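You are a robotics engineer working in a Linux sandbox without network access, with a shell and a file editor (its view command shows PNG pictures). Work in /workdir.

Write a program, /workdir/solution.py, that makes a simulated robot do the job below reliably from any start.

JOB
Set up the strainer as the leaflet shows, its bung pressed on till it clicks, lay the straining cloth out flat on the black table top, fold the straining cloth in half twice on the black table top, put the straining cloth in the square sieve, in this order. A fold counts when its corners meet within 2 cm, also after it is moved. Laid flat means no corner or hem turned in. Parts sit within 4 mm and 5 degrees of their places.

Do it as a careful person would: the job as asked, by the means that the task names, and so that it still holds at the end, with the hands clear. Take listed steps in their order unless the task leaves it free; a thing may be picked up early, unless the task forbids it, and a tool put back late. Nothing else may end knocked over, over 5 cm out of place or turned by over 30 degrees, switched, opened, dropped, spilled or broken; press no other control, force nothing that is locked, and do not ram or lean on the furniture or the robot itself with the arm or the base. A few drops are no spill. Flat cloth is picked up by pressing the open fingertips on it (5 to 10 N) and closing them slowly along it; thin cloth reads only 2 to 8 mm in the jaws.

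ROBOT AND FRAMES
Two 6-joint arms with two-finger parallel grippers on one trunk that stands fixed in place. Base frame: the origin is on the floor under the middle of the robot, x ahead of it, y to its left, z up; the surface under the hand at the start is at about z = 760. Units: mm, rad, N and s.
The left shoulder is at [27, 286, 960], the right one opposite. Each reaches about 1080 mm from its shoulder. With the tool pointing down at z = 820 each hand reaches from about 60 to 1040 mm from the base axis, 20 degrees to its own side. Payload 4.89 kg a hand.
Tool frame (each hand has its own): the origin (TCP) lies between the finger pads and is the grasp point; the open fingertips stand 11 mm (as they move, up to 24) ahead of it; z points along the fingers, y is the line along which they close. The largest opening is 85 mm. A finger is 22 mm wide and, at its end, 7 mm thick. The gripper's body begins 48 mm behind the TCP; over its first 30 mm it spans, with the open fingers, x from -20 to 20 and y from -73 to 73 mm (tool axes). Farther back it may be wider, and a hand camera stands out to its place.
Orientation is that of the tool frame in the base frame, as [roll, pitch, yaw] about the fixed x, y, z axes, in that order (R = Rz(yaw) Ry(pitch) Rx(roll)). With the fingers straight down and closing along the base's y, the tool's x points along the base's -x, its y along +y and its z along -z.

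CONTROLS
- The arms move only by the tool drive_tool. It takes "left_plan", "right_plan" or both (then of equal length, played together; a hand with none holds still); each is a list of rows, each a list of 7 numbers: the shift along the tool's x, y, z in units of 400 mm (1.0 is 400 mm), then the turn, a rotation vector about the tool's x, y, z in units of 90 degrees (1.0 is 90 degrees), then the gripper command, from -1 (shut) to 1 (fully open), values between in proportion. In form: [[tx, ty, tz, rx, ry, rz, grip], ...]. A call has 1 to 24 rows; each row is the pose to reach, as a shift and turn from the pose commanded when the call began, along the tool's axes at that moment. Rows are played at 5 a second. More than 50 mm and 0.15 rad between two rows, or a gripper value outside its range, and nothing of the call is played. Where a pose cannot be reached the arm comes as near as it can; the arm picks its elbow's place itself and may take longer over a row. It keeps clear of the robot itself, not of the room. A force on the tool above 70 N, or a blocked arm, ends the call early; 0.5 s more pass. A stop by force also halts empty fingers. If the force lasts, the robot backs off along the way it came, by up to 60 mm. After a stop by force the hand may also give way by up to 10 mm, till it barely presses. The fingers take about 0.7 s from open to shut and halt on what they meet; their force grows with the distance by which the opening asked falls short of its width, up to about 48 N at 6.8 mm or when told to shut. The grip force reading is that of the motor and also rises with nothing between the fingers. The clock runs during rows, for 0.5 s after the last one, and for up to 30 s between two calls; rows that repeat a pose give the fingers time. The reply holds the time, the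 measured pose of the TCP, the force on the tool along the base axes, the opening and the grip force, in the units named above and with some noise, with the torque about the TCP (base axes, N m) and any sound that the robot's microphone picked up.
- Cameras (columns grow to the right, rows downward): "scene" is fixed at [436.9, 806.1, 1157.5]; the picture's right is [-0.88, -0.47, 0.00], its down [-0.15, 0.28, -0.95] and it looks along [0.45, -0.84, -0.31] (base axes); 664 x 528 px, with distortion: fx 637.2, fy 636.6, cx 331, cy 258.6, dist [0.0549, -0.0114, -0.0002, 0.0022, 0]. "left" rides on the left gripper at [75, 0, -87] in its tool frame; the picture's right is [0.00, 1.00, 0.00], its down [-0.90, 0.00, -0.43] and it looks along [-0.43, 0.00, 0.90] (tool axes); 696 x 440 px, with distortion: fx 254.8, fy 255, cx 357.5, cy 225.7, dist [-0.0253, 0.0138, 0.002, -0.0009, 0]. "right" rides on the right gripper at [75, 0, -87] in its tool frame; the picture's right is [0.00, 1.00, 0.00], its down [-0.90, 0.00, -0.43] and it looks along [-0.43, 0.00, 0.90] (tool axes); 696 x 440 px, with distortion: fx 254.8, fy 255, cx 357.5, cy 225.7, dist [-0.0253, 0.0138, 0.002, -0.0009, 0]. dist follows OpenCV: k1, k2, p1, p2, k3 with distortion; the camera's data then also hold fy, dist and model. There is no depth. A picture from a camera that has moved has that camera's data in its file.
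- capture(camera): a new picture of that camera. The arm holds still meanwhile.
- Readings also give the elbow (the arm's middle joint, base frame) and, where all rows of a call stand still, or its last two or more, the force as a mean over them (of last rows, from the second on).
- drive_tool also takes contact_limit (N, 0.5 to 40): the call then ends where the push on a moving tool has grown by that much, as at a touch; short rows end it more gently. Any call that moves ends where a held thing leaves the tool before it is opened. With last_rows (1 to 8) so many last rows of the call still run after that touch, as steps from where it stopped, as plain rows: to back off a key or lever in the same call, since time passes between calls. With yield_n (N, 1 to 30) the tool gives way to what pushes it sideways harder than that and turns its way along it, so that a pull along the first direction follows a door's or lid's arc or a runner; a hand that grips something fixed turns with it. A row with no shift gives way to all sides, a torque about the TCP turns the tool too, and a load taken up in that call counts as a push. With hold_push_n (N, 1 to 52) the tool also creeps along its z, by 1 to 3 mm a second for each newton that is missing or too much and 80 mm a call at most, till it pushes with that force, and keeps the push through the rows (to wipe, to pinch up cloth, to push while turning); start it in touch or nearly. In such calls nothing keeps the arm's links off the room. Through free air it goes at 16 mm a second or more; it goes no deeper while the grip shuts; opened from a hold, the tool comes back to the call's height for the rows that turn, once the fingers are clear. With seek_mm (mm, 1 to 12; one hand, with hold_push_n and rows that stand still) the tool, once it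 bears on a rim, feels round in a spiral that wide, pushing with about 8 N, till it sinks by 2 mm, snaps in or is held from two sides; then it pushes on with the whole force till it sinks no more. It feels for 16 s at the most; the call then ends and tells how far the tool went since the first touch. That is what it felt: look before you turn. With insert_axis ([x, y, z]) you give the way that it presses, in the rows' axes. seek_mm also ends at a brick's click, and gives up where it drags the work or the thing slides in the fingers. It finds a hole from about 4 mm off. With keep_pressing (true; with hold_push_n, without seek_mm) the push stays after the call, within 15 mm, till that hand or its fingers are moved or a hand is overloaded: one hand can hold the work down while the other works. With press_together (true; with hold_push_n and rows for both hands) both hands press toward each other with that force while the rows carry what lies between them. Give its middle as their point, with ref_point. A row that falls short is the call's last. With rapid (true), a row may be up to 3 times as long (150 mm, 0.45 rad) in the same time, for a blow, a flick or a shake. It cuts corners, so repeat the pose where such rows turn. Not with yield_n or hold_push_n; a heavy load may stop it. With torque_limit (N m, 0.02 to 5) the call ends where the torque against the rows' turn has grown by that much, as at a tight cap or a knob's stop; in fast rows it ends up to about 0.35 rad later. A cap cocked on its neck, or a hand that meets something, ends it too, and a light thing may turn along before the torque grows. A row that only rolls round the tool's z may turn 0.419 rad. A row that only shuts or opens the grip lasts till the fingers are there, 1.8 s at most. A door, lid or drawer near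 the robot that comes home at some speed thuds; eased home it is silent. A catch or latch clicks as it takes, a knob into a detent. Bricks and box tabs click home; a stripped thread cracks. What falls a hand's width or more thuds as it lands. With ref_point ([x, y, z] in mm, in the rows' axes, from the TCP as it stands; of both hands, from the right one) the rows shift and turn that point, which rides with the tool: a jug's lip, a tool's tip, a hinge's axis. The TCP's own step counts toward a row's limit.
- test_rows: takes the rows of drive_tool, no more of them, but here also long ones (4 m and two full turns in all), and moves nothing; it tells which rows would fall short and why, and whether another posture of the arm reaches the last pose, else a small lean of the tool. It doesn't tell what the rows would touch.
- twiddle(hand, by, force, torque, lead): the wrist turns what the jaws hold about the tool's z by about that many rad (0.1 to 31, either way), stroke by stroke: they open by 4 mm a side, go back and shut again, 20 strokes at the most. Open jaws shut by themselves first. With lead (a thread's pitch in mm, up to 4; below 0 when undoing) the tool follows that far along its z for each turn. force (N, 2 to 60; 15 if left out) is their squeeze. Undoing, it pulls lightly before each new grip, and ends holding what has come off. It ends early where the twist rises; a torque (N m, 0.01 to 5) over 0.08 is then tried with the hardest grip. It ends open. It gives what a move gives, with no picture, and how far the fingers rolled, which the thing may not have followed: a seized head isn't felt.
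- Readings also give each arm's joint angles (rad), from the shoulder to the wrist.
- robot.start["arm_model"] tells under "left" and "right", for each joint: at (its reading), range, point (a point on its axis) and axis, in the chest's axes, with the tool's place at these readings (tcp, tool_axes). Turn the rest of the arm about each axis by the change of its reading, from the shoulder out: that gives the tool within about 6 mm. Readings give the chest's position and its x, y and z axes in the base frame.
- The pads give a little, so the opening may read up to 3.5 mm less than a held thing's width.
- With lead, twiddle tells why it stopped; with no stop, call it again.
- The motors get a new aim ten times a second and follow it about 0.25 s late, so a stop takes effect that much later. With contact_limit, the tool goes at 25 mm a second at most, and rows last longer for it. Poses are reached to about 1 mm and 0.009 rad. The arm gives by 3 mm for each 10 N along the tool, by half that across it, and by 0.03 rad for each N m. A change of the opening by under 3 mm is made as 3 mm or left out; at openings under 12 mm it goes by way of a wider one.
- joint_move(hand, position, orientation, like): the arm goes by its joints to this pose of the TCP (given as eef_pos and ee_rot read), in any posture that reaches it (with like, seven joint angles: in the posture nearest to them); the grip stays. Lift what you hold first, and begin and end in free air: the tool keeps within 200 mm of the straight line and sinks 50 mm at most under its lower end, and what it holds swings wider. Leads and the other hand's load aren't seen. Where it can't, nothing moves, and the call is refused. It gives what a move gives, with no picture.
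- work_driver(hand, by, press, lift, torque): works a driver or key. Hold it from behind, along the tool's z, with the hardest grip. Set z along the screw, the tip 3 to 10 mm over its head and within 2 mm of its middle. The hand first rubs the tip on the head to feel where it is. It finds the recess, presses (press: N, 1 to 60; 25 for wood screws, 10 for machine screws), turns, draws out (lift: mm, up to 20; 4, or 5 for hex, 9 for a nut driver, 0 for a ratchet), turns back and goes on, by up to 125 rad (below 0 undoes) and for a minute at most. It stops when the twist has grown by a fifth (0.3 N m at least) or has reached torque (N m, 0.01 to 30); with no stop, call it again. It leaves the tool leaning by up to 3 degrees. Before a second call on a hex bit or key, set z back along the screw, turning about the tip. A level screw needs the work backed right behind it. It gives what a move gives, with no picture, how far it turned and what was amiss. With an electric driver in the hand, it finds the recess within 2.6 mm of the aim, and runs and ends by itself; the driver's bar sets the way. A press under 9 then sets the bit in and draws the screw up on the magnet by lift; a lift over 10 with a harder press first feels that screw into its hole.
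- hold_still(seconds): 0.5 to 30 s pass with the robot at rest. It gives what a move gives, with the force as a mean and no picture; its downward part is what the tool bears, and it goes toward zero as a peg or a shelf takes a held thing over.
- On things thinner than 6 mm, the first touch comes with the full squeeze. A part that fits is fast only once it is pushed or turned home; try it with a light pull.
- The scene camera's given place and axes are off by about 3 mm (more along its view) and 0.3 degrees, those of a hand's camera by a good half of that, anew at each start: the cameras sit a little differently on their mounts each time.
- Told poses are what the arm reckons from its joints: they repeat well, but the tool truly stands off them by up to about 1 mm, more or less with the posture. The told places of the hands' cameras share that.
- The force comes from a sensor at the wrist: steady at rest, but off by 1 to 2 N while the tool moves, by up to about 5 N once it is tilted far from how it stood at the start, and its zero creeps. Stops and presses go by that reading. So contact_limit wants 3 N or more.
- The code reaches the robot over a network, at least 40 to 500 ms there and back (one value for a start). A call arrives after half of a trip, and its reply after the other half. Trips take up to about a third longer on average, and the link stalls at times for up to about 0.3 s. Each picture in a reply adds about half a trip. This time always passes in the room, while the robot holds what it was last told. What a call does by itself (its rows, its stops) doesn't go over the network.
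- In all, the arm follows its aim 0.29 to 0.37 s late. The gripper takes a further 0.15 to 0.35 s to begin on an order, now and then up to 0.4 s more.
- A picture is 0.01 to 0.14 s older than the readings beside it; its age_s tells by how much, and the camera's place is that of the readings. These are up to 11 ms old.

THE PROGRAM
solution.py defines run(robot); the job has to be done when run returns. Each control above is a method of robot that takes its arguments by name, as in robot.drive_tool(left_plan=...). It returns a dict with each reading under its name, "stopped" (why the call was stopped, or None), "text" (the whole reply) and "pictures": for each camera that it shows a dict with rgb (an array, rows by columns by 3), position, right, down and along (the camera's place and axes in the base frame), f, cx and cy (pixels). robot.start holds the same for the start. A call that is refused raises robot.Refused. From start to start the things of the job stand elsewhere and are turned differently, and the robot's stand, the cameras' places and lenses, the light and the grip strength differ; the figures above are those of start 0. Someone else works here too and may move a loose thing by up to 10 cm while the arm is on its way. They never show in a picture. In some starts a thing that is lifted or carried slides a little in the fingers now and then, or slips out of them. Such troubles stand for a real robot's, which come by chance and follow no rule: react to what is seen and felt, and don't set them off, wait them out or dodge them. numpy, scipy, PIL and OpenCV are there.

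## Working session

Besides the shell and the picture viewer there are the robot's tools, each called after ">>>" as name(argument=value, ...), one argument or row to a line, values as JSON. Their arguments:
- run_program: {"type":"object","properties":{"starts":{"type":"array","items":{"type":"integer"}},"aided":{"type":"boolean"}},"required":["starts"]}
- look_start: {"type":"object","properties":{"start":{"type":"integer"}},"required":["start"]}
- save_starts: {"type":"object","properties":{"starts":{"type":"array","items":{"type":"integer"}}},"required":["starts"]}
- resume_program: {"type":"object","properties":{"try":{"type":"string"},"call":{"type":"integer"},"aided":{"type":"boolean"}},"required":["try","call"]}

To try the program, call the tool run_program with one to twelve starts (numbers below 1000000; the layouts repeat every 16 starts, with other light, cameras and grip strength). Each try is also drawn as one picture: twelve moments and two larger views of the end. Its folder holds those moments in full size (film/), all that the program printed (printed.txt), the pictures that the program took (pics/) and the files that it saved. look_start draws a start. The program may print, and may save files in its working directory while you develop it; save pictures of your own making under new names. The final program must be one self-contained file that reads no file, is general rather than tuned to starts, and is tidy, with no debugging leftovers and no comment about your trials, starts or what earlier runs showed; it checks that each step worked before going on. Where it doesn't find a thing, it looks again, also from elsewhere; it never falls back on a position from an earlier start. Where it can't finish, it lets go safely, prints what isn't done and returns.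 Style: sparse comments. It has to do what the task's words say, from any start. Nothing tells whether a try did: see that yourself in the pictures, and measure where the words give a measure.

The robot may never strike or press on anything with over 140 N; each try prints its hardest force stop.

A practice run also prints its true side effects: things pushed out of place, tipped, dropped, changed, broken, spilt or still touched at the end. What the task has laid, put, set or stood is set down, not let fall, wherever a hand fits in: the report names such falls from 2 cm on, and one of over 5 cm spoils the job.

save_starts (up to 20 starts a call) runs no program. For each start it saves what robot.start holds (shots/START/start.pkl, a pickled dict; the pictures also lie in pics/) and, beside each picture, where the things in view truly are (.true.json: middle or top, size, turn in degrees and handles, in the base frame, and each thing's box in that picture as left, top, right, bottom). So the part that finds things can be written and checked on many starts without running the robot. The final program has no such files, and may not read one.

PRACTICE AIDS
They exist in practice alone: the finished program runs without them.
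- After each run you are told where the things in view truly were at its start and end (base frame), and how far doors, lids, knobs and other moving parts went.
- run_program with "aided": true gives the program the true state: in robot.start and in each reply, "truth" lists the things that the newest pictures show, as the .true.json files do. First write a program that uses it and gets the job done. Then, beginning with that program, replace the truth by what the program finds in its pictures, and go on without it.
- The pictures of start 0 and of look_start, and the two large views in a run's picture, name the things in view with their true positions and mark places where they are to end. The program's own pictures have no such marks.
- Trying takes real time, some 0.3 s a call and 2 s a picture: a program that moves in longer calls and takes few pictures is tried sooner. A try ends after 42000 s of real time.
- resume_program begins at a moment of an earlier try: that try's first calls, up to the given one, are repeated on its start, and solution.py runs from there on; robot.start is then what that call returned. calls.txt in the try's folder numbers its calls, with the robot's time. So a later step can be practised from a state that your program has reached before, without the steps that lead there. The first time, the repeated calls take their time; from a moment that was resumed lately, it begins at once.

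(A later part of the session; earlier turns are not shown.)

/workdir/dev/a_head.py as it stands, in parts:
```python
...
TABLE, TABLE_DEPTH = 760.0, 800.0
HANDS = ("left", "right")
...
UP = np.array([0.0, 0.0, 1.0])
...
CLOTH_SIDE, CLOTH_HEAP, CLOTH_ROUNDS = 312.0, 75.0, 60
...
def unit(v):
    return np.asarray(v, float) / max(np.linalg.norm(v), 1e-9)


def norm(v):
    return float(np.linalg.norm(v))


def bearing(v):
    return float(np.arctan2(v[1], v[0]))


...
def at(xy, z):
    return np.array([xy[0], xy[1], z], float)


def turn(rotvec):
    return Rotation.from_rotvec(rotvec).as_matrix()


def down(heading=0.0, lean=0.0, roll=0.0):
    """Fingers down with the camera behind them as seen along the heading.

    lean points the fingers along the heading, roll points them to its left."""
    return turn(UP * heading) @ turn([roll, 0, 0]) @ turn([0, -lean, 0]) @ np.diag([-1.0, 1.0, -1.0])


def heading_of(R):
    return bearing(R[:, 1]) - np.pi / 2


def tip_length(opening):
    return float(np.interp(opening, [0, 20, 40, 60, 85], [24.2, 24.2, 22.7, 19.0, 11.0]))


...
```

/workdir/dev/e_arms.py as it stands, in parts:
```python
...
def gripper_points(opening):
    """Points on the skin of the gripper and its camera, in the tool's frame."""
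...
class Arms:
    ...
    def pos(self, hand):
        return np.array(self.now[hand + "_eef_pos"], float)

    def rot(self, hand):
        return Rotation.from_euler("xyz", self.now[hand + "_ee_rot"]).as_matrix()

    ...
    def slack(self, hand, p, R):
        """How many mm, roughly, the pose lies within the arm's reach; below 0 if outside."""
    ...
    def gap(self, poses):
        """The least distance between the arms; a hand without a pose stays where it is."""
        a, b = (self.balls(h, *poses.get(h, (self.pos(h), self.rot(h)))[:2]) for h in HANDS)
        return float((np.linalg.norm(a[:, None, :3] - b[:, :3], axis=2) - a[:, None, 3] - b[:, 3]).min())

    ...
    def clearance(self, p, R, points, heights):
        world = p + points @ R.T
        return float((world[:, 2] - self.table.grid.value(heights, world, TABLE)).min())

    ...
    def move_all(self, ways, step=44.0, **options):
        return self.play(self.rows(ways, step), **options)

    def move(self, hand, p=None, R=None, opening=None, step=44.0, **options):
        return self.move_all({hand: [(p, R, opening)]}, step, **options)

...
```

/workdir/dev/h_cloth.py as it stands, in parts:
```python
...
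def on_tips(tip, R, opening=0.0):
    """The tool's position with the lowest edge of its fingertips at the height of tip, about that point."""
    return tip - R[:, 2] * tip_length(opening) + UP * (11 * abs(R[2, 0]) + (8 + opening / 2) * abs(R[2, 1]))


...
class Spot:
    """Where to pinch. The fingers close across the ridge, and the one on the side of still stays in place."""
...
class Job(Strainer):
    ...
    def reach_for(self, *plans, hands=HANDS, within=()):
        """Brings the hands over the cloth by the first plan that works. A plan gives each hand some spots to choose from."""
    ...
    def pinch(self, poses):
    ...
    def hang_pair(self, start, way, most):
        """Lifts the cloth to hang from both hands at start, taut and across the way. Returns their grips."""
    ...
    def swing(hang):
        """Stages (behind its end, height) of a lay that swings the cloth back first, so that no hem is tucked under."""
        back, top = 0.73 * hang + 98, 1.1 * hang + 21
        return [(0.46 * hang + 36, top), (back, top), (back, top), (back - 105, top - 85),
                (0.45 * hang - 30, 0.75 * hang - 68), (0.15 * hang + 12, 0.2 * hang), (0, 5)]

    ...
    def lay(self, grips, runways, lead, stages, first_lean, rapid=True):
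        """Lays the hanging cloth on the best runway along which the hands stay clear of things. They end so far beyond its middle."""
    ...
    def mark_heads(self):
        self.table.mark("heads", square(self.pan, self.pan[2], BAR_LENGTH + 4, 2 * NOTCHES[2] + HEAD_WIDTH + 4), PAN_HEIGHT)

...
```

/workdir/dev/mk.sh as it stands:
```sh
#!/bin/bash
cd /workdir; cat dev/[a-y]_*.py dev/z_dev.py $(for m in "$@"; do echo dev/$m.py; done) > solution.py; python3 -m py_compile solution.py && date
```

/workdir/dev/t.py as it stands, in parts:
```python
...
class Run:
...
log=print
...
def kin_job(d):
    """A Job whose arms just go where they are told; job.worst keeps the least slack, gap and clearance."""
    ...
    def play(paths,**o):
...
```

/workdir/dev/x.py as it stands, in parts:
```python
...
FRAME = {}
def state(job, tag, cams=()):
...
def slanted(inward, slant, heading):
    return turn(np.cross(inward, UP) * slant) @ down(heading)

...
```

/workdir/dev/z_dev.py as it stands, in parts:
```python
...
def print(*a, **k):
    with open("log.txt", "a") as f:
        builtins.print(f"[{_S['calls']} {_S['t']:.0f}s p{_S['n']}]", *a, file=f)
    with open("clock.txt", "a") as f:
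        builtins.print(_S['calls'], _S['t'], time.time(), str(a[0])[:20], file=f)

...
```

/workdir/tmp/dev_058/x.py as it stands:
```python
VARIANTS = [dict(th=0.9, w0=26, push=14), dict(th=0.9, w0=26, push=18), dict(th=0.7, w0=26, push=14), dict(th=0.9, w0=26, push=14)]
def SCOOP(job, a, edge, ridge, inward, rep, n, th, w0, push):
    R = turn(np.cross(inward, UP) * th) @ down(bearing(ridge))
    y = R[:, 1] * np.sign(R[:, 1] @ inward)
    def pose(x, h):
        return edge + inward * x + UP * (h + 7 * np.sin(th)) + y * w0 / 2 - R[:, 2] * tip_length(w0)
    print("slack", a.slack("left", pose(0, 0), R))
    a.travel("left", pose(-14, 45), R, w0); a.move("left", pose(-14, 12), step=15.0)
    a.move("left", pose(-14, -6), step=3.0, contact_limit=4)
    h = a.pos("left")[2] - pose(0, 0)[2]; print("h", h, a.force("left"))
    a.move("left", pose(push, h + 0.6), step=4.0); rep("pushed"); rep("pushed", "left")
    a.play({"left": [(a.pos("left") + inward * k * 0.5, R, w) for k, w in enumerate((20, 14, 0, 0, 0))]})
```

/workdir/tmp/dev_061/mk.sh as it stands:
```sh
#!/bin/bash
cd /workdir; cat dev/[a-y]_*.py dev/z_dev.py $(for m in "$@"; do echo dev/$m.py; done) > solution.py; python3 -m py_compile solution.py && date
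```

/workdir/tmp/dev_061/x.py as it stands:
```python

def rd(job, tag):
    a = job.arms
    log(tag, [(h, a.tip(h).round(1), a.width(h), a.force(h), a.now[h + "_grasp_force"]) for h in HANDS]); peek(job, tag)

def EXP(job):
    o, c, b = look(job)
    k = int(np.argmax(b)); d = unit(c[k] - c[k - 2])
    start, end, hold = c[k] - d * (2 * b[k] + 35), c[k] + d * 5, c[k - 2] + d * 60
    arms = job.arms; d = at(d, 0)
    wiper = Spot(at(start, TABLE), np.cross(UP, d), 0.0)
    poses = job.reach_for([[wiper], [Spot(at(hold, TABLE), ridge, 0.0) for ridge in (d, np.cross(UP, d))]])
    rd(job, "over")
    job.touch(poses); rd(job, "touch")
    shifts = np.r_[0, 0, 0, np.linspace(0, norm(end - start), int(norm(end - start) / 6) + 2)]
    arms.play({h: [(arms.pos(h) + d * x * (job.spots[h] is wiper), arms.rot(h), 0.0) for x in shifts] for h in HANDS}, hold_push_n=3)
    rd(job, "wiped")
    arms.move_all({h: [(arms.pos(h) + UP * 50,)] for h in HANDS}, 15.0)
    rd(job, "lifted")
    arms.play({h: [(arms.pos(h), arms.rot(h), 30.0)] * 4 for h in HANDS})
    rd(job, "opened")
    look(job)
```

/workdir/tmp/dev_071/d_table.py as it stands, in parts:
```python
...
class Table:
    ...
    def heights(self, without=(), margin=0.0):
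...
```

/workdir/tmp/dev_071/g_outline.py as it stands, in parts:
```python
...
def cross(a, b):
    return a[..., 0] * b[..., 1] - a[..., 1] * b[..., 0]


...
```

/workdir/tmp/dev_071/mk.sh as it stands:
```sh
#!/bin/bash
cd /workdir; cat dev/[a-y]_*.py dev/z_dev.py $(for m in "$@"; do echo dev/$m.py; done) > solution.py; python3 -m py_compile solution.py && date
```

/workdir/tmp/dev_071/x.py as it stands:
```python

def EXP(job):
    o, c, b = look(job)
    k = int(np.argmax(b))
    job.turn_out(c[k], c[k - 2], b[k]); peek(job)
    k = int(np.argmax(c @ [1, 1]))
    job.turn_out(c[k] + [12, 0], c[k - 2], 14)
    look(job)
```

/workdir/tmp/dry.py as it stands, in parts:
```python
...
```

```bash
cd /workdir && cat dev/e_arms.py; cat dev/y_run.py dev/z_dev.py; cat dev/hp; cat tmp/dry.py
```

```text
# ---------------------------------------------------------------- the arms

def gripper_points(opening):
    """Points on the skin of the gripper and its camera, in the tool's frame."""
    w, tip = opening / 2, tip_length(opening)
    layers = [(tip, 11, w, w + 7), (tip - 22, 12, w, w + 14), (tip - 44, 16, w, w + 26), (tip - 62, 20, 0, max(w + 31, 52))]
    points = [[x, s * y, z] for z, half, inner, outer in layers for s in (-1, 1)
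              for x in (-half, 0, half) for y in np.linspace(inner, outer, 3)]
    ring = np.array([toward(a) for a in np.arange(12) * np.pi / 6])
    camera = box_corners((50, 75, 98), (-24, 0, 24), (-72, -115))
    return np.vstack([points, ring * 44 - UP * 75, ring * 46 - UP * 140, ring * 62 - UP * 200, camera])


class Arms:
    def __init__(self, robot, table):
        self.robot, self.table = robot, table
        self.now = robot.start
        self.asked = {h: 85.0 if self.width(h) > 83 else self.width(h) for h in HANDS}
        self.mount = {h: np.zeros(6) for h in HANDS}
        self.load = {h: np.zeros((0, 3)) for h in HANDS}
        self.sounds = ""
        chest = np.array(robot.start["chest position"], float)
        self.base = {h: chest + robot.start["arm_model"][h]["point"][0] for h in HANDS}

    def pos(self, hand):
        return np.array(self.now[hand + "_eef_pos"], float)

    def rot(self, hand):
        return Rotation.from_euler("xyz", self.now[hand + "_ee_rot"]).as_matrix()

    def width(self, hand):
        return self.now[hand + "_gripper_width"]

    def holds(self, hand):
        squeezes = self.asked[hand] == 0 or self.now[hand + "_grasp_force"] > 8
        return squeezes and self.width(hand) > self.asked[hand] + 0.4

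    def tip(self, hand):
        return self.pos(hand) + self.rot(hand)[:, 2] * tip_length(self.width(hand))

    def force(self, hand):
        return np.array(self.now[hand + "_ft_force"], float)

    def torque(self, hand):
        return np.array(self.now[hand + "_wrist_torque"], float)

    def look(self, camera):
        pic = self.robot.capture(camera=camera)["pictures"][camera]
        return View(pic, self.width(camera), self.mount[camera]) if camera in HANDS else View(pic)

    def rest(self, seconds=0.5):
        self.now = self.robot.hold_still(seconds=seconds)

    def azimuth(self, hand, p, R):
        """The direction of the arm's plane."""
        wrist = p - 242 * R[:, 2] - self.base[hand]
        aside = np.arcsin(min(133 / max(norm(wrist[:2]), 1), 1))
        return bearing(wrist) + (aside if hand == "left" else -aside)

    def slack(self, hand, p, R):
        """How many mm, roughly, the pose lies within the arm's reach; below 0 if outside."""
        wrist = p - 242 * R[:, 2] - self.base[hand]
        azimuth = self.azimuth(hand, p, R)
        out, across = toward(azimuth), toward(azimuth + np.pi / 2)
        elbow_side = wrist - 100 * unit(np.cross(R[:, 2], across))
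        span = np.hypot(elbow_side @ out, elbow_side[2])
        twist = abs(wrap(heading_of(R) - azimuth))
        return min(803 - span, span - 200, norm(wrist[:2]) - BODY_CLEAR, 400 * (2.9 - twist))

    def balls(self, hand, p, R):
        """The hand, wrist and forearm as balls: x, y, z and radius."""
        azimuth = self.azimuth(hand, p, R)
        out, across = toward(azimuth), toward(azimuth + np.pi / 2)
        wrist = p - 242 * R[:, 2]
        link = wrist - 104 * unit(np.cross(R[:, 2], across))
        cuff = link + across * (135 if hand == "left" else -135)
        reach = cuff - self.base[hand]
        rise = np.arctan2(reach[2], reach @ out) + np.arccos(min((norm(reach) ** 2 + 26961) / (850 * norm(reach)), 1))
        elbow = self.base[hand] + 425 * (out * np.cos(rise) + UP * np.sin(rise))
        camera = p + R @ CAMERA_AT
        parts = [(p + R @ [0, 22, 0], p + R @ [0, -22, 0], 14), (p + R @ [0, 48, -55], p + R @ [0, -48, -55], 26),
                 (camera, camera, 24), (p - 95 * R[:, 2], wrist - 20 * R[:, 2], 43),
                 (wrist, link, 45), (link, cuff, 45), (cuff, elbow, 46)]
        return np.vstack([np.linspace(np.r_[a, r], np.r_[b, r], int(norm(b - a) / 25) + 2) for a, b, r in parts])

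    def gap(self, poses):
        """The least distance between the arms; a hand without a pose stays where it is."""
        a, b = (self.balls(h, *poses.get(h, (self.pos(h), self.rot(h)))[:2]) for h in HANDS)
        return float((np.linalg.norm(a[:, None, :3] - b[:, :3], axis=2) - a[:, None, 3] - b[:, 3]).min())

    def least_gap(self, paths):
        return min(self.gap(dict(zip(paths, poses))) for poses in zip(*paths.values()))

    def clearance(self, p, R, points, heights):
        world = p + points @ R.T
        return float((world[:, 2] - self.table.grid.value(heights, world, TABLE)).min())

    def plans(self, paths):
        plans = {}
        for hand, path in paths.items():
            p0, R0, rotvec, rows = self.pos(hand), self.rot(hand), np.zeros(3), []
            for p, R, opening in path:
                short = Rotation.from_matrix(R0.T @ R).as_rotvec()
                rotvec = min((short, short - 2 * np.pi * unit(short)), key=lambda v, last=rotvec: norm(v - last))
                rows.append(np.r_[R0.T @ (p - p0) / 400, rotvec / (np.pi / 2), np.clip(opening / 42.5 - 1, -1, 1)].tolist())
            plans[hand + "_plan"] = rows
        return plans

    def reaches(self, ways):
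        """Whether the hands can go through these waypoints together."""
        paths = self.rows(ways, 40.0, 0.16)
        if self.least_gap(paths) < min(ARM_GAP - 6, self.gap({}) - 1):
            return False
        count = max(len(path) for path in paths.values())
        picks = np.unique(np.linspace(0, count - 1, 24).round().astype(int))
        try:
            reply = self.robot.test_rows(**self.plans({h: [path[k] for k in picks] for h, path in paths.items()}))
        except self.robot.Refused:
            return False
        return "fall short" not in reply["text"]

    def play(self, paths, **options):
        """Runs lists of (position, rotation, opening). True if a touch ended them."""
        count = max(len(path) for path in paths.values())
        for first in range(0, count, 24):
            part = {hand: [path[min(k, len(path) - 1)] for k in range(first, min(first + 24, count))]
                    for hand, path in paths.items()}
            plans = self.plans(part)
            self.asked.update({hand: rows[-1][2] for hand, rows in part.items()})
            try:
                self.now = self.robot.drive_tool(**plans, **options)
            except self.robot.Refused as refusal:
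                self.rest()
                raise Mishap(f"a move was refused: {refusal}")
            self.sounds += " ".join(line for line in self.now["text"].splitlines() if line.startswith("heard"))
            why = self.now["stopped"]
            if why and ("as much as was asked" in why or "seek_mm" in options):
                return True
            if why:
                raise (Slipped if "left the tool" in why else Mishap)(why)
            for hand, path in paths.items():
                goal = path[min(first + 24, len(path)) - 1][0]
                short = any(key.startswith(hand + " hand out of reach") for key in self.now)
                if short and norm(self.pos(hand) - goal) > (10 if first + 24 >= count else 25):
                    raise Mishap(f"the {hand} hand can't get there")
        return False

    def rows(self, ways, step, angle=0.13):
        """Even rows through each hand's waypoints (position, rotation, opening); None keeps a value."""
        paths = {hand: [] for hand in ways}
        last = {hand: (self.pos(hand), self.rot(hand), self.asked[hand]) for hand in ways}
        for stage in zip(*ways.values()):
            legs, count = {}, 1
            for hand, way in zip(ways, stage):
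                p0, R0, _ = last[hand]
                way = (*way, None, None)[:3]
                p, R, opening = (old if new is None else new for old, new in zip(last[hand], way))
                p = np.asarray(p, float)
                a0, a1 = self.azimuth(hand, p0, R0), self.azimuth(hand, p, R)
                swing = wrap(heading_of(R) - a1) - wrap(heading_of(R0) - a0) + wrap(a1 - a0)
                tilt = Rotation.from_matrix(R0.T @ turn(-UP * swing) @ R).as_rotvec()
                legs[hand], last[hand] = (p0, R0, p, swing, tilt, opening), (p, R, opening)
                count = max(count, norm(p - p0) / step, np.hypot(swing, norm(tilt)) / angle)
            count = int(np.ceil(count))
            for hand, (p0, R0, p, swing, tilt, opening) in legs.items():
                paths[hand] += [(p0 + (p - p0) * f, turn(UP * swing * f) @ R0 @ turn(tilt * f), opening)
                                for f in np.arange(1, count + 1) / count]
        return paths

    def move_all(self, ways, step=44.0, **options):
        return self.play(self.rows(ways, step), **options)

    def move(self, hand, p=None, R=None, opening=None, step=44.0, **options):
        return self.move_all({hand: [(p, R, opening)]}, step, **options)

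    def settle(self, hand, p, R):
        for _ in range(3):
            if norm(self.pos(hand) - p) < 0.45 and Rotation.from_matrix(R.T @ self.rot(hand)).magnitude() < 0.0025:
                return
            self.move(hand, p, R)

    def jaws(self, hand, opening):
        self.play({hand: [(self.pos(hand), self.rot(hand), opening)] * 3})

    def route(self, hand, p, R, opening=None, margin=18.0):
        """Waypoints up, across at the least height that clears everything, and down."""
        p0, R0 = self.pos(hand), self.rot(hand)
        opening = self.asked[hand] if opening is None else opening
        points = np.vstack([gripper_points(max(opening, self.width(hand))), self.load[hand]])
        heights = self.table.heights(margin=12)
        level = self.rows({hand: [(at(p, p0[2]), R)]}, 20.0)[hand]
        z = p0[2] + margin - min(self.clearance(q, Q, points, heights) for q, Q, _ in level + [(p0, R0, 0)])
        if z <= min(p0[2], p[2]):
            return [(p0, R0), (p, R, opening), (p,)]
        return [(at(p0, max(z, p0[2])), R0), (at(p, max(z, p[2])), R, opening), (p,)]

    def travel(self, hand, p, R, opening=None, step=44.0):
        self.give_way(OTHER[hand], p)
        self.move_all({hand: self.route(hand, p, R, opening)}, step)
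        if norm(self.pos(hand) - p) > 4:
            self.move(hand, p, R, step=step)
        if norm(self.pos(hand) - p) > 8:
            raise Mishap(f"the {hand} hand doesn't get to its place")

    def home(self, hand):
        return at(self.base[hand] + [380, 40 if hand == "left" else -40, 0], TABLE + 270), down()

    def park(self, hand):
        if norm(self.pos(hand) - self.home(hand)[0]) > 20:
            self.move_all({hand: self.route(hand, *self.home(hand), margin=40)})

    def part(self):
        """Steps the hands away from each other while the arms are close."""
        heights = self.table.heights(("cloth",), 12)
        steps = [40 * unit(step) for step in itertools.product((-1, 0, 1), (-1, 0, 1), (0, 1)) if any(step)]
        for _ in range(8):
            if self.gap({}) > 2 * ARM_GAP:
                return
            poses = [(hand, self.pos(hand) + step, self.rot(hand)) for hand in HANDS for step in steps]
            free = [(hand, p, R) for hand, p, R in poses
                    if self.slack(hand, p, R) > 0 and self.clearance(p, R, gripper_points(self.width(hand)), heights) > 0]
            with suppress(Mishap, ValueError):
                self.move(*max(free, key=lambda pose: self.gap({pose[0]: pose[1:]})), step=15.0)

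    def give_way(self, hand, p):
        """Parks an idle hand that is near where the other one is going."""
        side = 1 if hand == "left" else -1
        inner = min(side * self.pos(hand)[1], side * self.base[hand][1])
        if not self.holds(hand) and inner - max(side * p[1], side * self.pos(OTHER[hand])[1]) < 330:
            self.park(hand)

    def eye_pose(self, hand, target, heading, height, ahead, lean=0.0):
        """A pose with the camera so far over and behind the target, or as near to that as is safe."""
        heights, points = self.table.heights(margin=12), gripper_points(85)
        inward = unit(at(self.base[hand] - target, 0))
        for back in np.arange(0, 260, 15.0):
            R = down(heading, lean)
            p = target + UP * height - toward(heading) * ahead + inward * back - R @ CAMERA_AT
            if self.slack(hand, p, R) > 0 and self.clearance(p, R, points, heights) > 25:
                return p, R
        return None

    def inspect(self, hand, target, heading, height, ahead, opening=85.0):
        for change in (0, 0.5, -0.5, 1.0, -1.0, np.pi):
            pose = self.eye_pose(hand, np.asarray(target, float)[:3], heading + change, height, ahead)
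            if pose is not None:
                self.travel(hand, *pose, opening)
                return self.look(hand)
        raise Mishap(f"the {hand} hand can't look there")



def run(robot):
    job = Job(robot)
    steps = [("press the bung on", job.do_bung), ("seat the bars", job.do_bars), ("seat the sieve", job.do_sieve),
             ("spread the cloth, fold it twice and put it in the sieve", job.do_cloth)]
    try:
        while steps:
            steps[0][1]()
            del steps[0]
    except GiveUp as trouble:
        print(f"Stopped: {trouble}. Not done: {'; '.join(name for name, _ in steps)}.")
        job.recover()
    else:
        print("The job is done.")


import pickle, builtins, traceback, time, os, re
np.set_printoptions(precision=2, suppress=True, linewidth=200, legacy="1.25")
_S = {"t": 0.0, "n": 0, "meta": [], "calls": 0}
_m = re.search(r"start(\d+)", os.getcwd())
START = int(_m.group(1)) if _m else -1

def print(*a, **k):
    with open("log.txt", "a") as f:
        builtins.print(f"[{_S['calls']} {_S['t']:.0f}s p{_S['n']}]", *a, file=f)
    with open("clock.txt", "a") as f:
        builtins.print(_S['calls'], _S['t'], time.time(), str(a[0])[:20], file=f)

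log = print

class Spy:
    def __init__(self, robot):
        self._r, self.start, self.Refused = robot, robot.start, robot.Refused
        self.truth = robot.start.get("truth")
        if "arm_model" not in self.start or "left_eef_pos" not in self.start:
            self.start = dict(self.hold_still(seconds=0.5))
            self.start["arm_model"] = {"left": {"point": [[60, 420, 0]]}, "right": {"point": [[60, -420, 0]]}}
    def __getattr__(self, name):
        f = getattr(self._r, name)
        def call(**k):
            r = f(**k)
            _S["calls"] += 1
            _S["t"] = r.get("time", _S["t"])
            if name == "capture":
                self.truth = r.get("truth"); self.pic = r["pictures"][k["camera"]]
            extra = [l for l in r["text"].split("\n") if not l.startswith(("left_", "right_", "chest", "time", "taken", "stops so far")) and "as much as was" not in l and "joints allow" not in l and "every row" not in l]
            if len(extra) == 1 and extra[0].startswith("stops so far") and "|" not in extra[0]: extra = []
            if extra: print("   >>", " | ".join(extra)[:130 if name == "test_rows" else 300])
            return r
        return call

_look = Arms.look
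def _look2(self, camera):
    v = _look(self, camera)
    _S["n"] += 1
    pic = {k: x for k, x in self.robot.pic.items() if k != "rgb"}
    _S["meta"].append(dict(pic=pic, cam=camera, opening=self.width(camera) if camera in HANDS else None, mount=self.mount.get(camera),
                           truth=self.robot.truth, call=_S["calls"], tag=_S.pop("tag", None), now={k: x for k, x in self.now.items() if k not in ("pictures", "text", "truth", "arm_model")}))
    pickle.dump(_S["meta"], open("meta.pkl", "wb"))
    v.truth = self.robot.truth
    for t in v.truth or []:
        if t["name"] == "straining cloth" and _S.get("cloth"):
            K = np.array(t["own_corners"])
            print("   truth", K.astype(int).tolist(), t["top_z"], t["lies_open"], np.linalg.norm(K - np.roll(K, -1, 0), axis=1).astype(int))
    return v
Arms.look = _look2

def peek(job, tag=None):
    _S["tag"] = tag
    v = job.arms.look("scene")
    t = [t for t in v.truth or [] if t["name"] == "straining cloth"]
    return np.array(t[0]["own_corners"]) if t else None

def tip_log(job, tag):
    arms = job.arms
    if not job.arms.robot.start.get("truth") and not job.arms.robot.truth: return
    _S["cloth"] = False; K = peek(job); _S["cloth"] = True
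    if K is None: return
    if tag.startswith("ease"):
        _S["ref"] = {h: (arms.tip(h), unit(at(arms.tip(h) - arms.tip(OTHER[h]), 0)), int(np.argmin(np.linalg.norm(K - arms.tip(h), axis=1)))) for h in HANDS}
    log("TIPS", tag, [(h[0], [round((K[k] - p) @ o), round((K[k] - p) @ job.crease), round(K[k][2] - TABLE)], round((arms.tip(h) - p) @ o), round(arms.tip(h)[2] - TABLE), round(job.spots[h].opening)) for h, (p, o, k) in _S["ref"].items()])

def corner_views(job):
    arms = job.arms
    K = peek(job)
    if K is None or max(norm(a - b) for a in K for b in K) > 70: return
    q = at(K.mean(0), TABLE); side = np.cross(UP, job.crease); side = side * np.sign(side @ (q - job.cloth))
    hand = "left" if side[1] > 0 else "right"
    d = -unit(side + job.crease * -0.5)
    R = down(bearing(d), 0.75)
    p = on_tips(q + UP * 45 - d * 15, R, 85)
    if arms.slack(hand, p, R) > 0 and arms.clearance(p, R, gripper_points(85), job.table.heights(("cloth", "board"), 15)) > 0:
        arms.travel(hand, p, R, 85.0); _S["tag"] = "oblique"; arms.look(hand)
        arms.move(hand, p + UP * 100, down(bearing(d)))

_recover = Bench.recover
def _recover2(self):
    _S["mishaps"] = _S.get("mishaps", 0) + 1
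    if _S["mishaps"] > _S.get("cap", 12): raise RuntimeError("dev cap")
    _recover(self)
Bench.recover = _recover2

_do_cloth = Job.do_cloth
def _do_cloth2(job):
    _S["cloth"] = True; _S["mishaps"] = 0; print("ASSEMBLED")
    pickle.dump(dict(table=job.table.__dict__ | {"grid": None}, pan=job.pan, sieve=job.sieve, mount=job.arms.mount), open("state.pkl", "wb"))
    _do_cloth(job); print("FINISHED", peek(job))
Job.do_cloth = _do_cloth2
main = run

def run(robot):
    try:
        main(Spy(robot))
    except BaseException:
        print(traceback.format_exc())
        builtins.print(traceback.format_exc().splitlines()[-1])

#!/bin/bash
# hp [size] [cols]: log and hand-camera close-ups of the last run
cd /workdir; d=${RUNDIR:-$(ls runs | tail -1)}; echo $d; grep -v truth runs/$d/log.txt | cut -c1-220; dev/py <<F
r=Run('$d');ims=[];size=${1:-240};px=360
for n in range(1,len(r)+1):
    v=r[n]
    if v.meta['cam']=='scene':
        if '${3:-}' and v.meta.get('tag') in '${3:-}'.split(','):
            t=cloth_truth(v);c=v.project(np.array(t['centre']));sz=240
        else: continue
    else:
        h=v.meta['cam'];c=v.project(np.array(v.meta['now'][h+'_eef_pos'])+v.tool[:,2]*15);sz=size
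    im=cv2.resize(cv2.getRectSubPix(bgr(v),(sz,sz),(float(c[0]),float(c[1]))),(px,px),interpolation=cv2.INTER_CUBIC)
    if v.meta['cam']!='scene':
        lo,hi=np.percentile(im,[25,99.5]);im=np.clip((im-lo*.6)/(hi-lo*.6)*255,0,255).astype(np.uint8)
    cv2.putText(im,f"p{n} {v.meta.get('tag')}",(3,14),0,.5,(0,255,255),1);ims.append(im)
mont(ims,'/workdir/tmp/a.png',${2:-4},1)
F
import os
job=kin_job(os.environ.get('G','096_start109'));arms=job.arms;job.span=182
exec(open('/workdir/dev/x.py').read().split('FRAME = {}')[1].replace('def state','def state0'));FRAME={}
from scipy.spatial.distance import cdist
def state(job,tag,c=()): print(tag,bad(job),round(arms.gap({})),round(cdist(*[arms.pos(h)+gripper_points(arms.asked[h])@arms.rot(h).T for h in HANDS]).min()),[ (arms.tip(h).round(),arms.rot(h)[:,2].round(2),round(heading_of(arms.rot(h)),2)) for h in HANDS])
look=lambda j:(None,np.array([[382,24],[543,30],[533,189],[375,184.]]),None);arms.look=lambda h:None;arms.torque=arms.force=lambda h:np.zeros(3)
EXP(job)
```

```bash
cd /workdir
python3 - <<'E'
s=open('dev/x.py').read()
head=s.split('def edge_pinch')[0]
new='''
def fold1(job, a, b):
    arms = job.arms
    d = unit(b - a)
    job.pinch(job.reach_for([[Spot(a + d * 22, d, 38, d)], [Spot(b - d * 22, -d, 38, -d, flips=(np.pi,))]]))
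    pleat = 19
    yaws = np.pi + np.radians([0, 10, -10, 20, -20, -30])
    runways = job.runways((CLOTH_SIDE / 2 + 24, norm(b - a)), 60, yaws, (500.0, 60.0), (0.7, 0.55, 0.4, 0.25))
    best, lead = runways[0], CLOTH_SIDE / 4 - 0.76 * pleat
    stages = job.swing(CLOTH_SIDE / 2 + 6 - pleat)
    grips = job.hang_pair(best.centre + best.way * (lead - stages[0][0]) + UP * stages[0][1], best.way, norm(b - a) - 20)
    job.lay(grips, runways, lead, lambda runway: stages, 0.1)
    log("FRAME", arms.tip("left").tolist(), arms.tip("right").tolist(), job.crease.tolist())

def lower_finger(tip, R, opening):
    """The tool's position with the lower finger's lowest edge at tip."""
    n = R[:, 1] * np.sign(R[2, 1])
    return tip + n * (opening / 2 + 8) - R[:, 2] * tip_length(opening) + UP * 11 * abs(R[2, 0])

def let_go(job, hand, back):
    arms = job.arms
    with suppress(Slipped):
        arms.play({hand: [(arms.pos(hand), arms.rot(hand), x) for x in (14, 26, 26)]})
    arms.move_all({hand: [(arms.pos(hand) + back * 27 + UP * 12,), (arms.pos(hand) + back * 37 + UP * 85,)]}, 12.0)

def trace(job, P, u, v, slant=0.8):
    arms = job.arms
    RP = arms.rot("right")
    R = slanted(v, slant, bearing(u))
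    edge = P - v * 24
    entry = lower_finger(edge + u * 52 - v * 22 + UP * 1.5, R, 34)
    upright = down(bearing(u))
    arms.move_all({"left": [(at(arms.pos("left"), TABLE + 130),), (at(P + u * 150 + v * 120, TABLE + 130), upright, 34.0), (at(entry + u * 70, TABLE + 90), R), (entry + UP * 25,), (entry,)]}, 30.0)
    arms.move("right", on_tips(P + u * 14 + UP * 52, RP), step=8.0)
    state(job, "raised", HANDS)
    arms.move("left", entry + v * 42, step=6.0)
    state(job, "under", ["left"])
    arms.move_all({"left": [(entry + v * 42 + u * 62,)], "right": [(on_tips(P + UP * 22, RP),)]}, 5.0)
    state(job, "traced", ["left"])
    tip = edge + u * 114 + v * 20 + UP * 1.5
    arms.play({"left": [(lower_finger(tip, R, w0) + R[:, 0] * 0.3 * (k % 2) * (k < 5), R, w) for k, (w0, w) in enumerate(zip((34, 28, 22, 16, 8, 2, 2), (28, 22, 16, 0, 0, 0, 0)))]})
    state(job, "shut", ["left"])

def page_turn(job, P, u, v, span, slant=0.8):
    arms = job.arms
    RP, K = arms.rot("right"), at(arms.tip("left"), TABLE)
    sense = -np.cross(u, v)[2]
    ways = {h: [] for h in HANDS}
    for share, height, angle in ((0.12, 42, 0.4), (0.35, 88, 1.15), (0.57, 104, 1.8), (0.8, 76, 2.45), (0.96, 32, 2.95), (1, 6, np.pi)):
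        R = turn(RP[:, 2] * sense * angle) @ RP
        Q = slanted(v, np.clip(np.pi / 2 - angle, -slant, slant), bearing(u))
        ways["right"].append((on_tips(P + v * span * share + UP * height + u * 5 * np.sin(angle), R), R))
        ways["left"].append((on_tips(K + v * (span + 2 * (P - K) @ v) * share + UP * height, Q), Q))
    for tag, part in (("up", slice(0, 2)), ("over", slice(2, 4)), ("down", slice(4, 6))):
        arms.move_all({h: w[part] for h, w in ways.items()}, 10.0)
        state(job, tag, HANDS)
    with suppress(Slipped):
        arms.play({h: [(arms.pos(h), arms.rot(h), x) for x in (14, 18, 18)] for h in HANDS})
    state(job, "open")
    arms.move_all({h: [(arms.pos(h) + back * 20 + UP * 10,), (arms.pos(h) + back * 34 + UP * 16,), (arms.pos(h) + back * 40 + UP * 80,)] for h, back in zip(HANDS, (v, -u))}, 7.0)
    state(job, "off", HANDS)

def EXP(job):
    arms = job.arms
    FRAME.update(a=np.array([0, 0, TABLE]), d=np.array([1., 0, 0])); job.mark_heads()
    fold1(job, np.array([488., 191, TABLE]), np.array([490., -121, TABLE]))
    state(job, "fold1")
    Q, P, u = at(arms.tip("left"), TABLE), at(arms.tip("right"), TABLE), -job.crease
    v = unit(Q - P)
    let_go(job, "left", -u)
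    trace(job, P, u, v)
    page_turn(job, P, u, v, norm(Q - P))
    job.cloth = np.array([500., 140, TABLE])
    look(job)
    state(job, "end")
'''
open('dev/x.py','w').write(head+new)
E
grep -n "def kin_job" -A48 dev/t.py; dev/py < tmp/dry.py
```

```text
138:def kin_job(d):
139-    """A Job whose arms just go where they are told; job.worst keeps the least slack, gap and clearance."""
140-    r,job=fake_job(d);arms=job.arms;job.worst={};job.span=270
141-    job.table.things.pop('cloth',None)
142-    if hasattr(job,'mark_heads'): job.mark_heads()
143-    def put(h,p,R,w):
144-        arms.now=dict(arms.now);arms.now[h+'_eef_pos']=list(p);arms.now[h+'_ee_rot']=list(Rotation.from_matrix(R).as_euler('xyz'))
145-        arms.now[h+'_gripper_width']=max(w,4.0);arms.asked[h]=w;arms.now[h+'_grasp_force']=40
146-    def note(k,v):
147-        import inspect
148-        fn=[f.function for f in inspect.stack() if f.function in ('reach_for','hang_pair','lay','fold','scoop','carry_in','smooth','unpinch','press','withdraw','draw_out','see_cloth','touch')]
149-        key=(k,fn[0] if fn else '?');job.worst[key]=min(job.worst.get(key,1e9),v)
150-    def play(paths,**o):
151-        H=job.table.heights(('cloth','board'));H[H<=TABLE]-=50;n=max(map(len,paths.values()));w=dict(slack=1e9,gap=1e9,clear=1e9);hit=False
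152-        for k in range(n):
153-            for h,path in paths.items():
154-                p,R,op=path[min(k,len(path)-1)];put(h,p,R,op)
155-                w['slack']=min(w['slack'],arms.slack(h,p,R));w['clear']=min(w['clear'],arms.clearance(p,R,gripper_points(op),H))
156-            w['gap']=min(w['gap'],arms.gap({}))
157-            if o.get('contact_limit')==3.5 and norm(arms.tip('left')-arms.tip('right'))>job.span: hit=True;break
158-            if o.get('contact_limit')==4 and min(arms.clearance(arms.pos(h),arms.rot(h),gripper_points(arms.asked[h]),H*0+TABLE) for h in paths)<0: hit=True;break
159-        for k,v in w.items(): note(k,v)
160-        return hit
161-    arms.play=play;arms.rest=lambda *a:None
162-    for h in HANDS: put(h,*arms.home(h),85.0)
163-    return job
164-def bad(job):
165-    out={k:round(v) for k,v in job.worst.items() if v<{'slack':0,'gap':22,'clear':0}[k[0]]};job.worst.clear();return out
plan [0] [('left', array([488., 169.]), 0.0), ('right', array([490., -99.]), 0.0)]
pinched [('left', 4.0), ('right', 4.0)]
span 259.33974352389333
lay [437.  61.] [-1.  0.] 1 0 0.7
FRAME [437.44, 190.66987176194667, 770.1537414979015] [437.44, -68.66987176194667, 770.1537414979015] [-1.0, 1.2246467991473532e-16, 0.0]
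fold1 {} 118 117 [(array([437., 191., 770.]), array([ 0.64, -0.  , -0.76]), -1.57), (array([437., -69., 770.]), array([ 0.64, -0.  , -0.76]), -1.57)]
raised {('slack', '?'): -25} 26 24 [(array([489., -97., 779.]), array([ 0.  ,  0.72, -0.7 ]), 0.0), (array([451., -69., 817.]), array([ 0.64, -0.  , -0.76]), -1.57)]
under {('gap', '?'): 2} 2 17 [(array([489., -55., 779.]), array([ 0.  ,  0.72, -0.7 ]), 0.0), (array([451., -69., 817.]), array([ 0.64, -0.  , -0.76]), -1.57)]
traced {('gap', '?'): 8} 37 25 [(array([551., -55., 779.]), array([ 0.  ,  0.72, -0.7 ]), 0.0), (array([437., -69., 787.]), array([ 0.64, -0.  , -0.76]), -1.57)]
shut {} 50 38 [(array([551., -66., 768.]), array([ 0.  ,  0.72, -0.7 ]), 0.0), (array([437., -69., 787.]), array([ 0.64, -0.  , -0.76]), -1.57)]
up {} 53 46 [(array([551.,  23., 851.]), array([ 0.  ,  0.41, -0.91]), 0.0), (array([442.,  22., 857.]), array([ 0.64, -0.  , -0.76]), -0.33)]
over {} 68 59 [(array([551., 137., 842.]), array([ 0.  , -0.72, -0.7 ]), 0.0), (array([441., 139., 844.]), array([ 0.64, -0.  , -0.76]), 0.75)]
down {} 45 34 [(array([551., 188., 772.]), array([ 0.  , -0.72, -0.7 ]), 0.0), (array([437., 191., 771.]), array([ 0.64, -0.  , -0.76]), -4.71)]
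open {} 45 34 [(array([551., 188., 772.]), array([ 0.  , -0.72, -0.7 ]), 0.0), (array([437., 191., 771.]), array([ 0.64, -0.  , -0.76]), -4.71)]
off {('clear', '?'): -8} 101 90 [(array([551., 228., 852.]), array([ 0.  , -0.72, -0.7 ]), 0.0), (array([397., 191., 851.]), array([ 0.64, -0.  , -0.76]), -4.71)]
end {} 101 90 [(array([551., 228., 852.]), array([ 0.  , -0.72, -0.7 ]), 0.0), (array([397., 191., 851.]), array([ 0.64, -0.  , -0.76]), -4.71)]
```

```bash
cd /workdir && python3 - <<'E'
s=open('dev/x.py').read()
s=s.replace("(at(entry + u * 70, TABLE + 90), R)","(at(entry + u * 15 + v * 20, TABLE + 90), R)")
s=s.replace("(arms.pos(h) + back * 40 + UP * 80,)]","(arms.pos(h) + back * 34 + UP * 80,)]")
open('dev/x.py','w').write(s)
E
dev/py < tmp/dry.py | cut -c1-80; dev/mk.sh stdata m18 x
```

```text
plan [0] [('left', array([488., 169.]), 0.0), ('right', array([490., -99.]), 0.0
pinched [('left', 4.0), ('right', 4.0)]
span 259.33974352389333
lay [437.  61.] [-1.  0.] 1 0 0.7
FRAME [437.44, 190.66987176194667, 770.1537414979015] [437.44, -68.6698717619466
fold1 {} 118 117 [(array([437., 191., 770.]), array([ 0.64, -0.  , -0.76]), -1.5
raised {('slack', '?'): -25} 26 24 [(array([489., -97., 779.]), array([ 0.  ,  0
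under {('gap', '?'): 2} 2 17 [(array([489., -55., 779.]), array([ 0.  ,  0.72, -
traced {('gap', '?'): 8} 37 25 [(array([551., -55., 779.]), array([ 0.  ,  0.72,
shut {} 50 38 [(array([551., -66., 768.]), array([ 0.  ,  0.72, -0.7 ]), 0.0), (
up {} 53 46 [(array([551.,  23., 851.]), array([ 0.  ,  0.41, -0.91]), 0.0), (ar
over {} 68 59 [(array([551., 137., 842.]), array([ 0.  , -0.72, -0.7 ]), 0.0), (
down {} 45 34 [(array([551., 188., 772.]), array([ 0.  , -0.72, -0.7 ]), 0.0), (
open {} 45 34 [(array([551., 188., 772.]), array([ 0.  , -0.72, -0.7 ]), 0.0), (
off {('clear', '?'): -8} 92 81 [(array([551., 222., 852.]), array([ 0.  , -0.72,
end {} 92 81 [(array([551., 222., 852.]), array([ 0.  , -0.72, -0.7 ]), 0.0), (a
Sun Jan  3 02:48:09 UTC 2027
```

```bash
cd /workdir && cat > tmp/dry2.py <<'E'
import os
job=kin_job(os.environ.get('G','096_start109'));arms=job.arms;job.span=266
exec(open('/workdir/dev/x.py').read().split('FRAME = {}')[1].replace('def state','def state0'));FRAME={}
from scipy.spatial.distance import cdist
_play=arms.play
def play(paths,**o):
    H=job.table.heights(('cloth','board'));H[H<=TABLE]-=50
    for h,path in paths.items():
        s=[(round(arms.slack(h,p,R)),round(arms.clearance(p,R,gripper_points(w),H)),p.round().tolist()) for p,R,w in path]
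        if min(x[0] for x in s)<0: print('   slack',h,min(s))
        if min(x[1] for x in s)<0: print('   clear',h,min(s,key=lambda x:x[1]))
    return _play(paths,**o)
arms.play=play
def state(job,tag,c=()): print(tag,bad(job),round(arms.gap({})),round(cdist(*[arms.pos(h)+gripper_points(arms.asked[h])@arms.rot(h).T for h in HANDS]).min()),[ (arms.tip(h).round().tolist(),round(arms.slack(h,arms.pos(h),arms.rot(h)))) for h in HANDS])
look=lambda j:(None,np.array([[382,24],[543,30],[533,189],[375,184.]]),None);arms.look=lambda h:None;arms.torque=arms.force=lambda h:np.zeros(3)
EXP(job)
E
dev/py < tmp/dry2.py
```

```text
plan [0] [('left', array([488., 169.]), 0.0), ('right', array([490., -99.]), 0.0)]
pinched [('left', 4.0), ('right', 4.0)]
span 264.6730768572267
lay [437.  61.] [-1.  0.] 1 0 0.7
FRAME [437.44, 193.33653842861335, 770.1537414979015] [437.44, -71.33653842861335, 770.1537414979015] [-1.0, 1.2246467991473532e-16, 0.0]
fold1 {} 123 123 [([437.0, 193.0, 770.0], 3), ([437.0, -71.0, 770.0], 101)]
   slack left (-27, 101, [389.0, 193.0, 842.0])
   slack left (-22, 149, [385.0, 193.0, 890.0])
raised {('slack', '?'): -27} 26 24 [([489.0, -100.0, 779.0], 60), ([451.0, -71.0, 817.0], 107)]
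under {('gap', '?'): 2} 2 17 [([489.0, -58.0, 779.0], 97), ([451.0, -71.0, 817.0], 107)]
traced {('gap', '?'): 8} 37 25 [([551.0, -58.0, 779.0], 63), ([437.0, -71.0, 787.0], 99)]
shut {} 50 38 [([551.0, -69.0, 768.0], 54), ([437.0, -71.0, 787.0], 99)]
up {} 53 46 [([551.0, 22.0, 851.0], 186), ([442.0, 21.0, 857.0], 187)]
over {} 68 59 [([551.0, 139.0, 842.0], 190), ([441.0, 140.0, 844.0], 295)]
down {} 45 34 [([551.0, 191.0, 772.0], 177), ([437.0, 193.0, 771.0], 261)]
open {} 45 34 [([551.0, 191.0, 772.0], 177), ([437.0, 193.0, 771.0], 261)]
   clear left (178, -10, [551.0, 228.0, 799.0])
off {('clear', '?'): -10} 92 81 [([551.0, 225.0, 852.0], 191), ([403.0, 193.0, 851.0], 270)]
end {} 92 81 [([551.0, 225.0, 852.0], 191), ([403.0, 193.0, 851.0], 270)]
```

```bash
cd /workdir && python3 - <<'E'
s=open('dev/x.py').read()
s=s.replace("(arms.pos(hand) + back * 37 + UP * 85,)]}, 12.0)","(arms.pos(hand) + back * 27 + UP * 85, down(heading_of(arms.rot(hand))))]}, 12.0)")
s=s.replace("(arms.pos(h) + back * 20 + UP * 10,), (arms.pos(h) + back * 34 + UP * 16,), (arms.pos(h) + back * 34 + UP * 80,)","(arms.pos(h) + back * 18 + UP * 13,), (arms.pos(h) + back * 30 + UP * 26,), (arms.pos(h) + back * 30 + UP * 80,)")
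open('dev/x.py','w').write(s)
E
dev/py < tmp/dry2.py | grep -v "^[a-z]* {}"; dev/mk.sh stdata m18 x
```

```text
plan [0] [('left', array([488., 169.]), 0.0), ('right', array([490., -99.]), 0.0)]
pinched [('left', 4.0), ('right', 4.0)]
span 264.6730768572267
lay [437.  61.] [-1.  0.] 1 0 0.7
FRAME [437.44, 193.33653842861335, 770.1537414979015] [437.44, -71.33653842861335, 770.1537414979015] [-1.0, 1.2246467991473532e-16, 0.0]
fold1 {} 123 123 [([437.0, 193.0, 770.0], 3), ([437.0, -71.0, 770.0], 101)]
   slack left (-20, 60, [395.0, 193.0, 801.0])
raised {('slack', '?'): -20} 26 24 [([489.0, -100.0, 779.0], 60), ([451.0, -71.0, 817.0], 107)]
under {('gap', '?'): 2} 2 17 [([489.0, -58.0, 779.0], 97), ([451.0, -71.0, 817.0], 107)]
traced {('gap', '?'): 8} 37 25 [([551.0, -58.0, 779.0], 63), ([437.0, -71.0, 787.0], 99)]
   clear left (178, -2, [551.0, 230.0, 806.0])
off {('clear', '?'): -2} 87 76 [([551.0, 221.0, 852.0], 190), ([407.0, 193.0, 851.0], 269)]
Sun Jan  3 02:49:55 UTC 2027
```

>>> resume_program(
  try="096_start109",
  call=286,
  aided=true,
)

```text
start 109: the program ran to its end; ended at 597 s after 52 calls; force stops 0; side effects: none; picture: runs/108_start109/film.png
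truly, at the start (base frame, mm): straining pan middle [719.0, 371.0, 790.0], turned -17.0 degrees; support bar middle [494.0, -309.0, 781.0], turned -85.0 degrees; support bar middle [540.0, -305.0, 781.0], turned -85.0 degrees; support bar middle [585.0, -301.0, 781.0], turned -85.0 degrees; square sieve middle [774.0, -347.0, 786.0], turned -131.0 degrees; drain bung middle [423.0, 261.0, 772.0], turned -119.0 degrees; straining cloth middle [659.0, 8.0, 782.0], its own corners [[626.0, -18.0, 761.0], [708.0, -55.0, 761.0], [724.0, 2.0, 818.0], [543.0, 118.0, 761.0]], 26% lying open; black table top top [675.0, 100.0, 760.0], turned 0.0 degrees; square sieve top [774.0, -347.0, 772.0], turned -131.0 degrees; sieve board middle [661.0, -294.0, 768.0], turned -85.0 degrees; aluminium guide bar middle [700.0, 630.0, 769.0], turned -2.0 degrees
truly, at the end (base frame, mm): straining pan middle [719.0, 371.0, 790.0], turned -17.0 degrees; support bar middle [698.0, 305.0, 803.0], turned 163.0 degrees; support bar middle [720.0, 371.0, 803.0], turned -17.0 degrees; support bar middle [739.0, 438.0, 803.0], turned -17.0 degrees; square sieve middle [718.0, 371.0, 827.0], turned 163.0 degrees; straining cloth middle [501.0, 147.0, 763.0], its own corners [[572.0, 220.0, 761.0], [575.0, 222.0, 773.0], [573.0, 231.0, 761.0], [573.0, 219.0, 762.0]], 25% lying open; black table top top [675.0, 100.0, 760.0], turned 0.0 degrees; square sieve top [718.0, 371.0, 813.0], turned -17.0 degrees
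```

```bash
cd /workdir && dev/hp 300 5 raised,traced,up,over,down,end
```

```text
108_start109
[1 0s p0] plan [0] [('left', array([488., 169.]), 0.0), ('right', array([490., -99.]), 0.0)]
[6 542s p0] pinched [('left', 2.1), ('right', 2.1)]
[8 549s p0] span 270.4308322794636
[9 549s p1] lay [437.  61.] [-1.  0.] 1 0 0.7
[13 554s p1] FRAME [437.36399249659166, 195.81873396978003, 769.3688967785397] [437.9200455924322, -73.37676834207046, 770.3161249739019] [-1.0, 1.2246467991473532e-16, 0.0]
[14 554s p2] RESULT fold1 [(2.1, 0.2, 9.4), (2.1, -0.3, 10.3)] [[578, 222, 4], [580, -95, 1], [580, -94, 9], [578, 218, 8]] gap 317
[19 566s p3] RESULT raised [(33.9, 3.0, 18.3), (2.1, -0.3, 57.1)] [[572, 214, 4], [573, -103, 1], [574, -102, 8], [573, 211, 8]] gap 317
[23 569s p6] RESULT under [(33.9, 2.5, 19.7), (2.1, -0.4, 57.1)] [[572, 214, 4], [564, -102, 1], [573, -102, 3], [573, 211, 8]] gap 316
[26 572s p8] RESULT traced [(33.9, 2.8, 19.5), (2.1, -0.2, 27.1)] [[572, 214, 4], [576, -94, 17], [578, -89, 30], [573, 211, 8]] gap 308
[29 575s p10] RESULT shut [(2.1, 3.0, 8.1), (2.1, -0.2, 27.1)] [[572, 214, 4], [578, -90, 26], [577, -92, 29], [573, 211, 8]] gap 307
[32 579s p12] RESULT up [(2.1, 1.2, 91.1), (2.1, -0.7, 96.6)] [[574, 213, 4], [578, 11, 115], [577, 10, 118], [574, 209, 8]] gap 232
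[36 583s p15] RESULT over [(2.1, -2.8, 81.9), (2.1, 0.3, 85.2)] [[574, 213, 4], [578, 159, 100], [577, 161, 101], [574, 209, 8]] gap 110
[40 586s p18] RESULT down [(2.1, -2.2, 11.5), (2.1, 2.1, 10.8)] [[572, 217, 3], [577, 213, 29], [576, 215, 31], [573, 213, 11]] gap 28
[44 588s p21] RESULT open [(17.8, -1.1, 12.0), (17.8, 0.7, 10.6)] [[573, 218, 1], [575, 209, 29], [573, 221, 27], [573, 216, 5]] gap 29
[46 592s p22] RESULT off [(17.8, -3.5, 91.3), (17.8, -0.2, 90.6)] [[572, 220, 1], [575, 222, 13], [573, 231, 1], [573, 219, 2]] gap 15
[51 596s p26] quad [[418.0, 71.0], [585.0, 73.0], [576.0, 233.0], [413.0, 224.0]] [167. 161. 164. 153.] [2. 5. 5. 8.] 8.1 0.26 0.0
[52 596s p27] RESULT end [(85.0, -0.2, 342.0), (85.0, 0.0, 341.8)] [[572, 220, 1], [575, 222, 13], [573, 231, 1], [573, 219, 2]] gap 15
```

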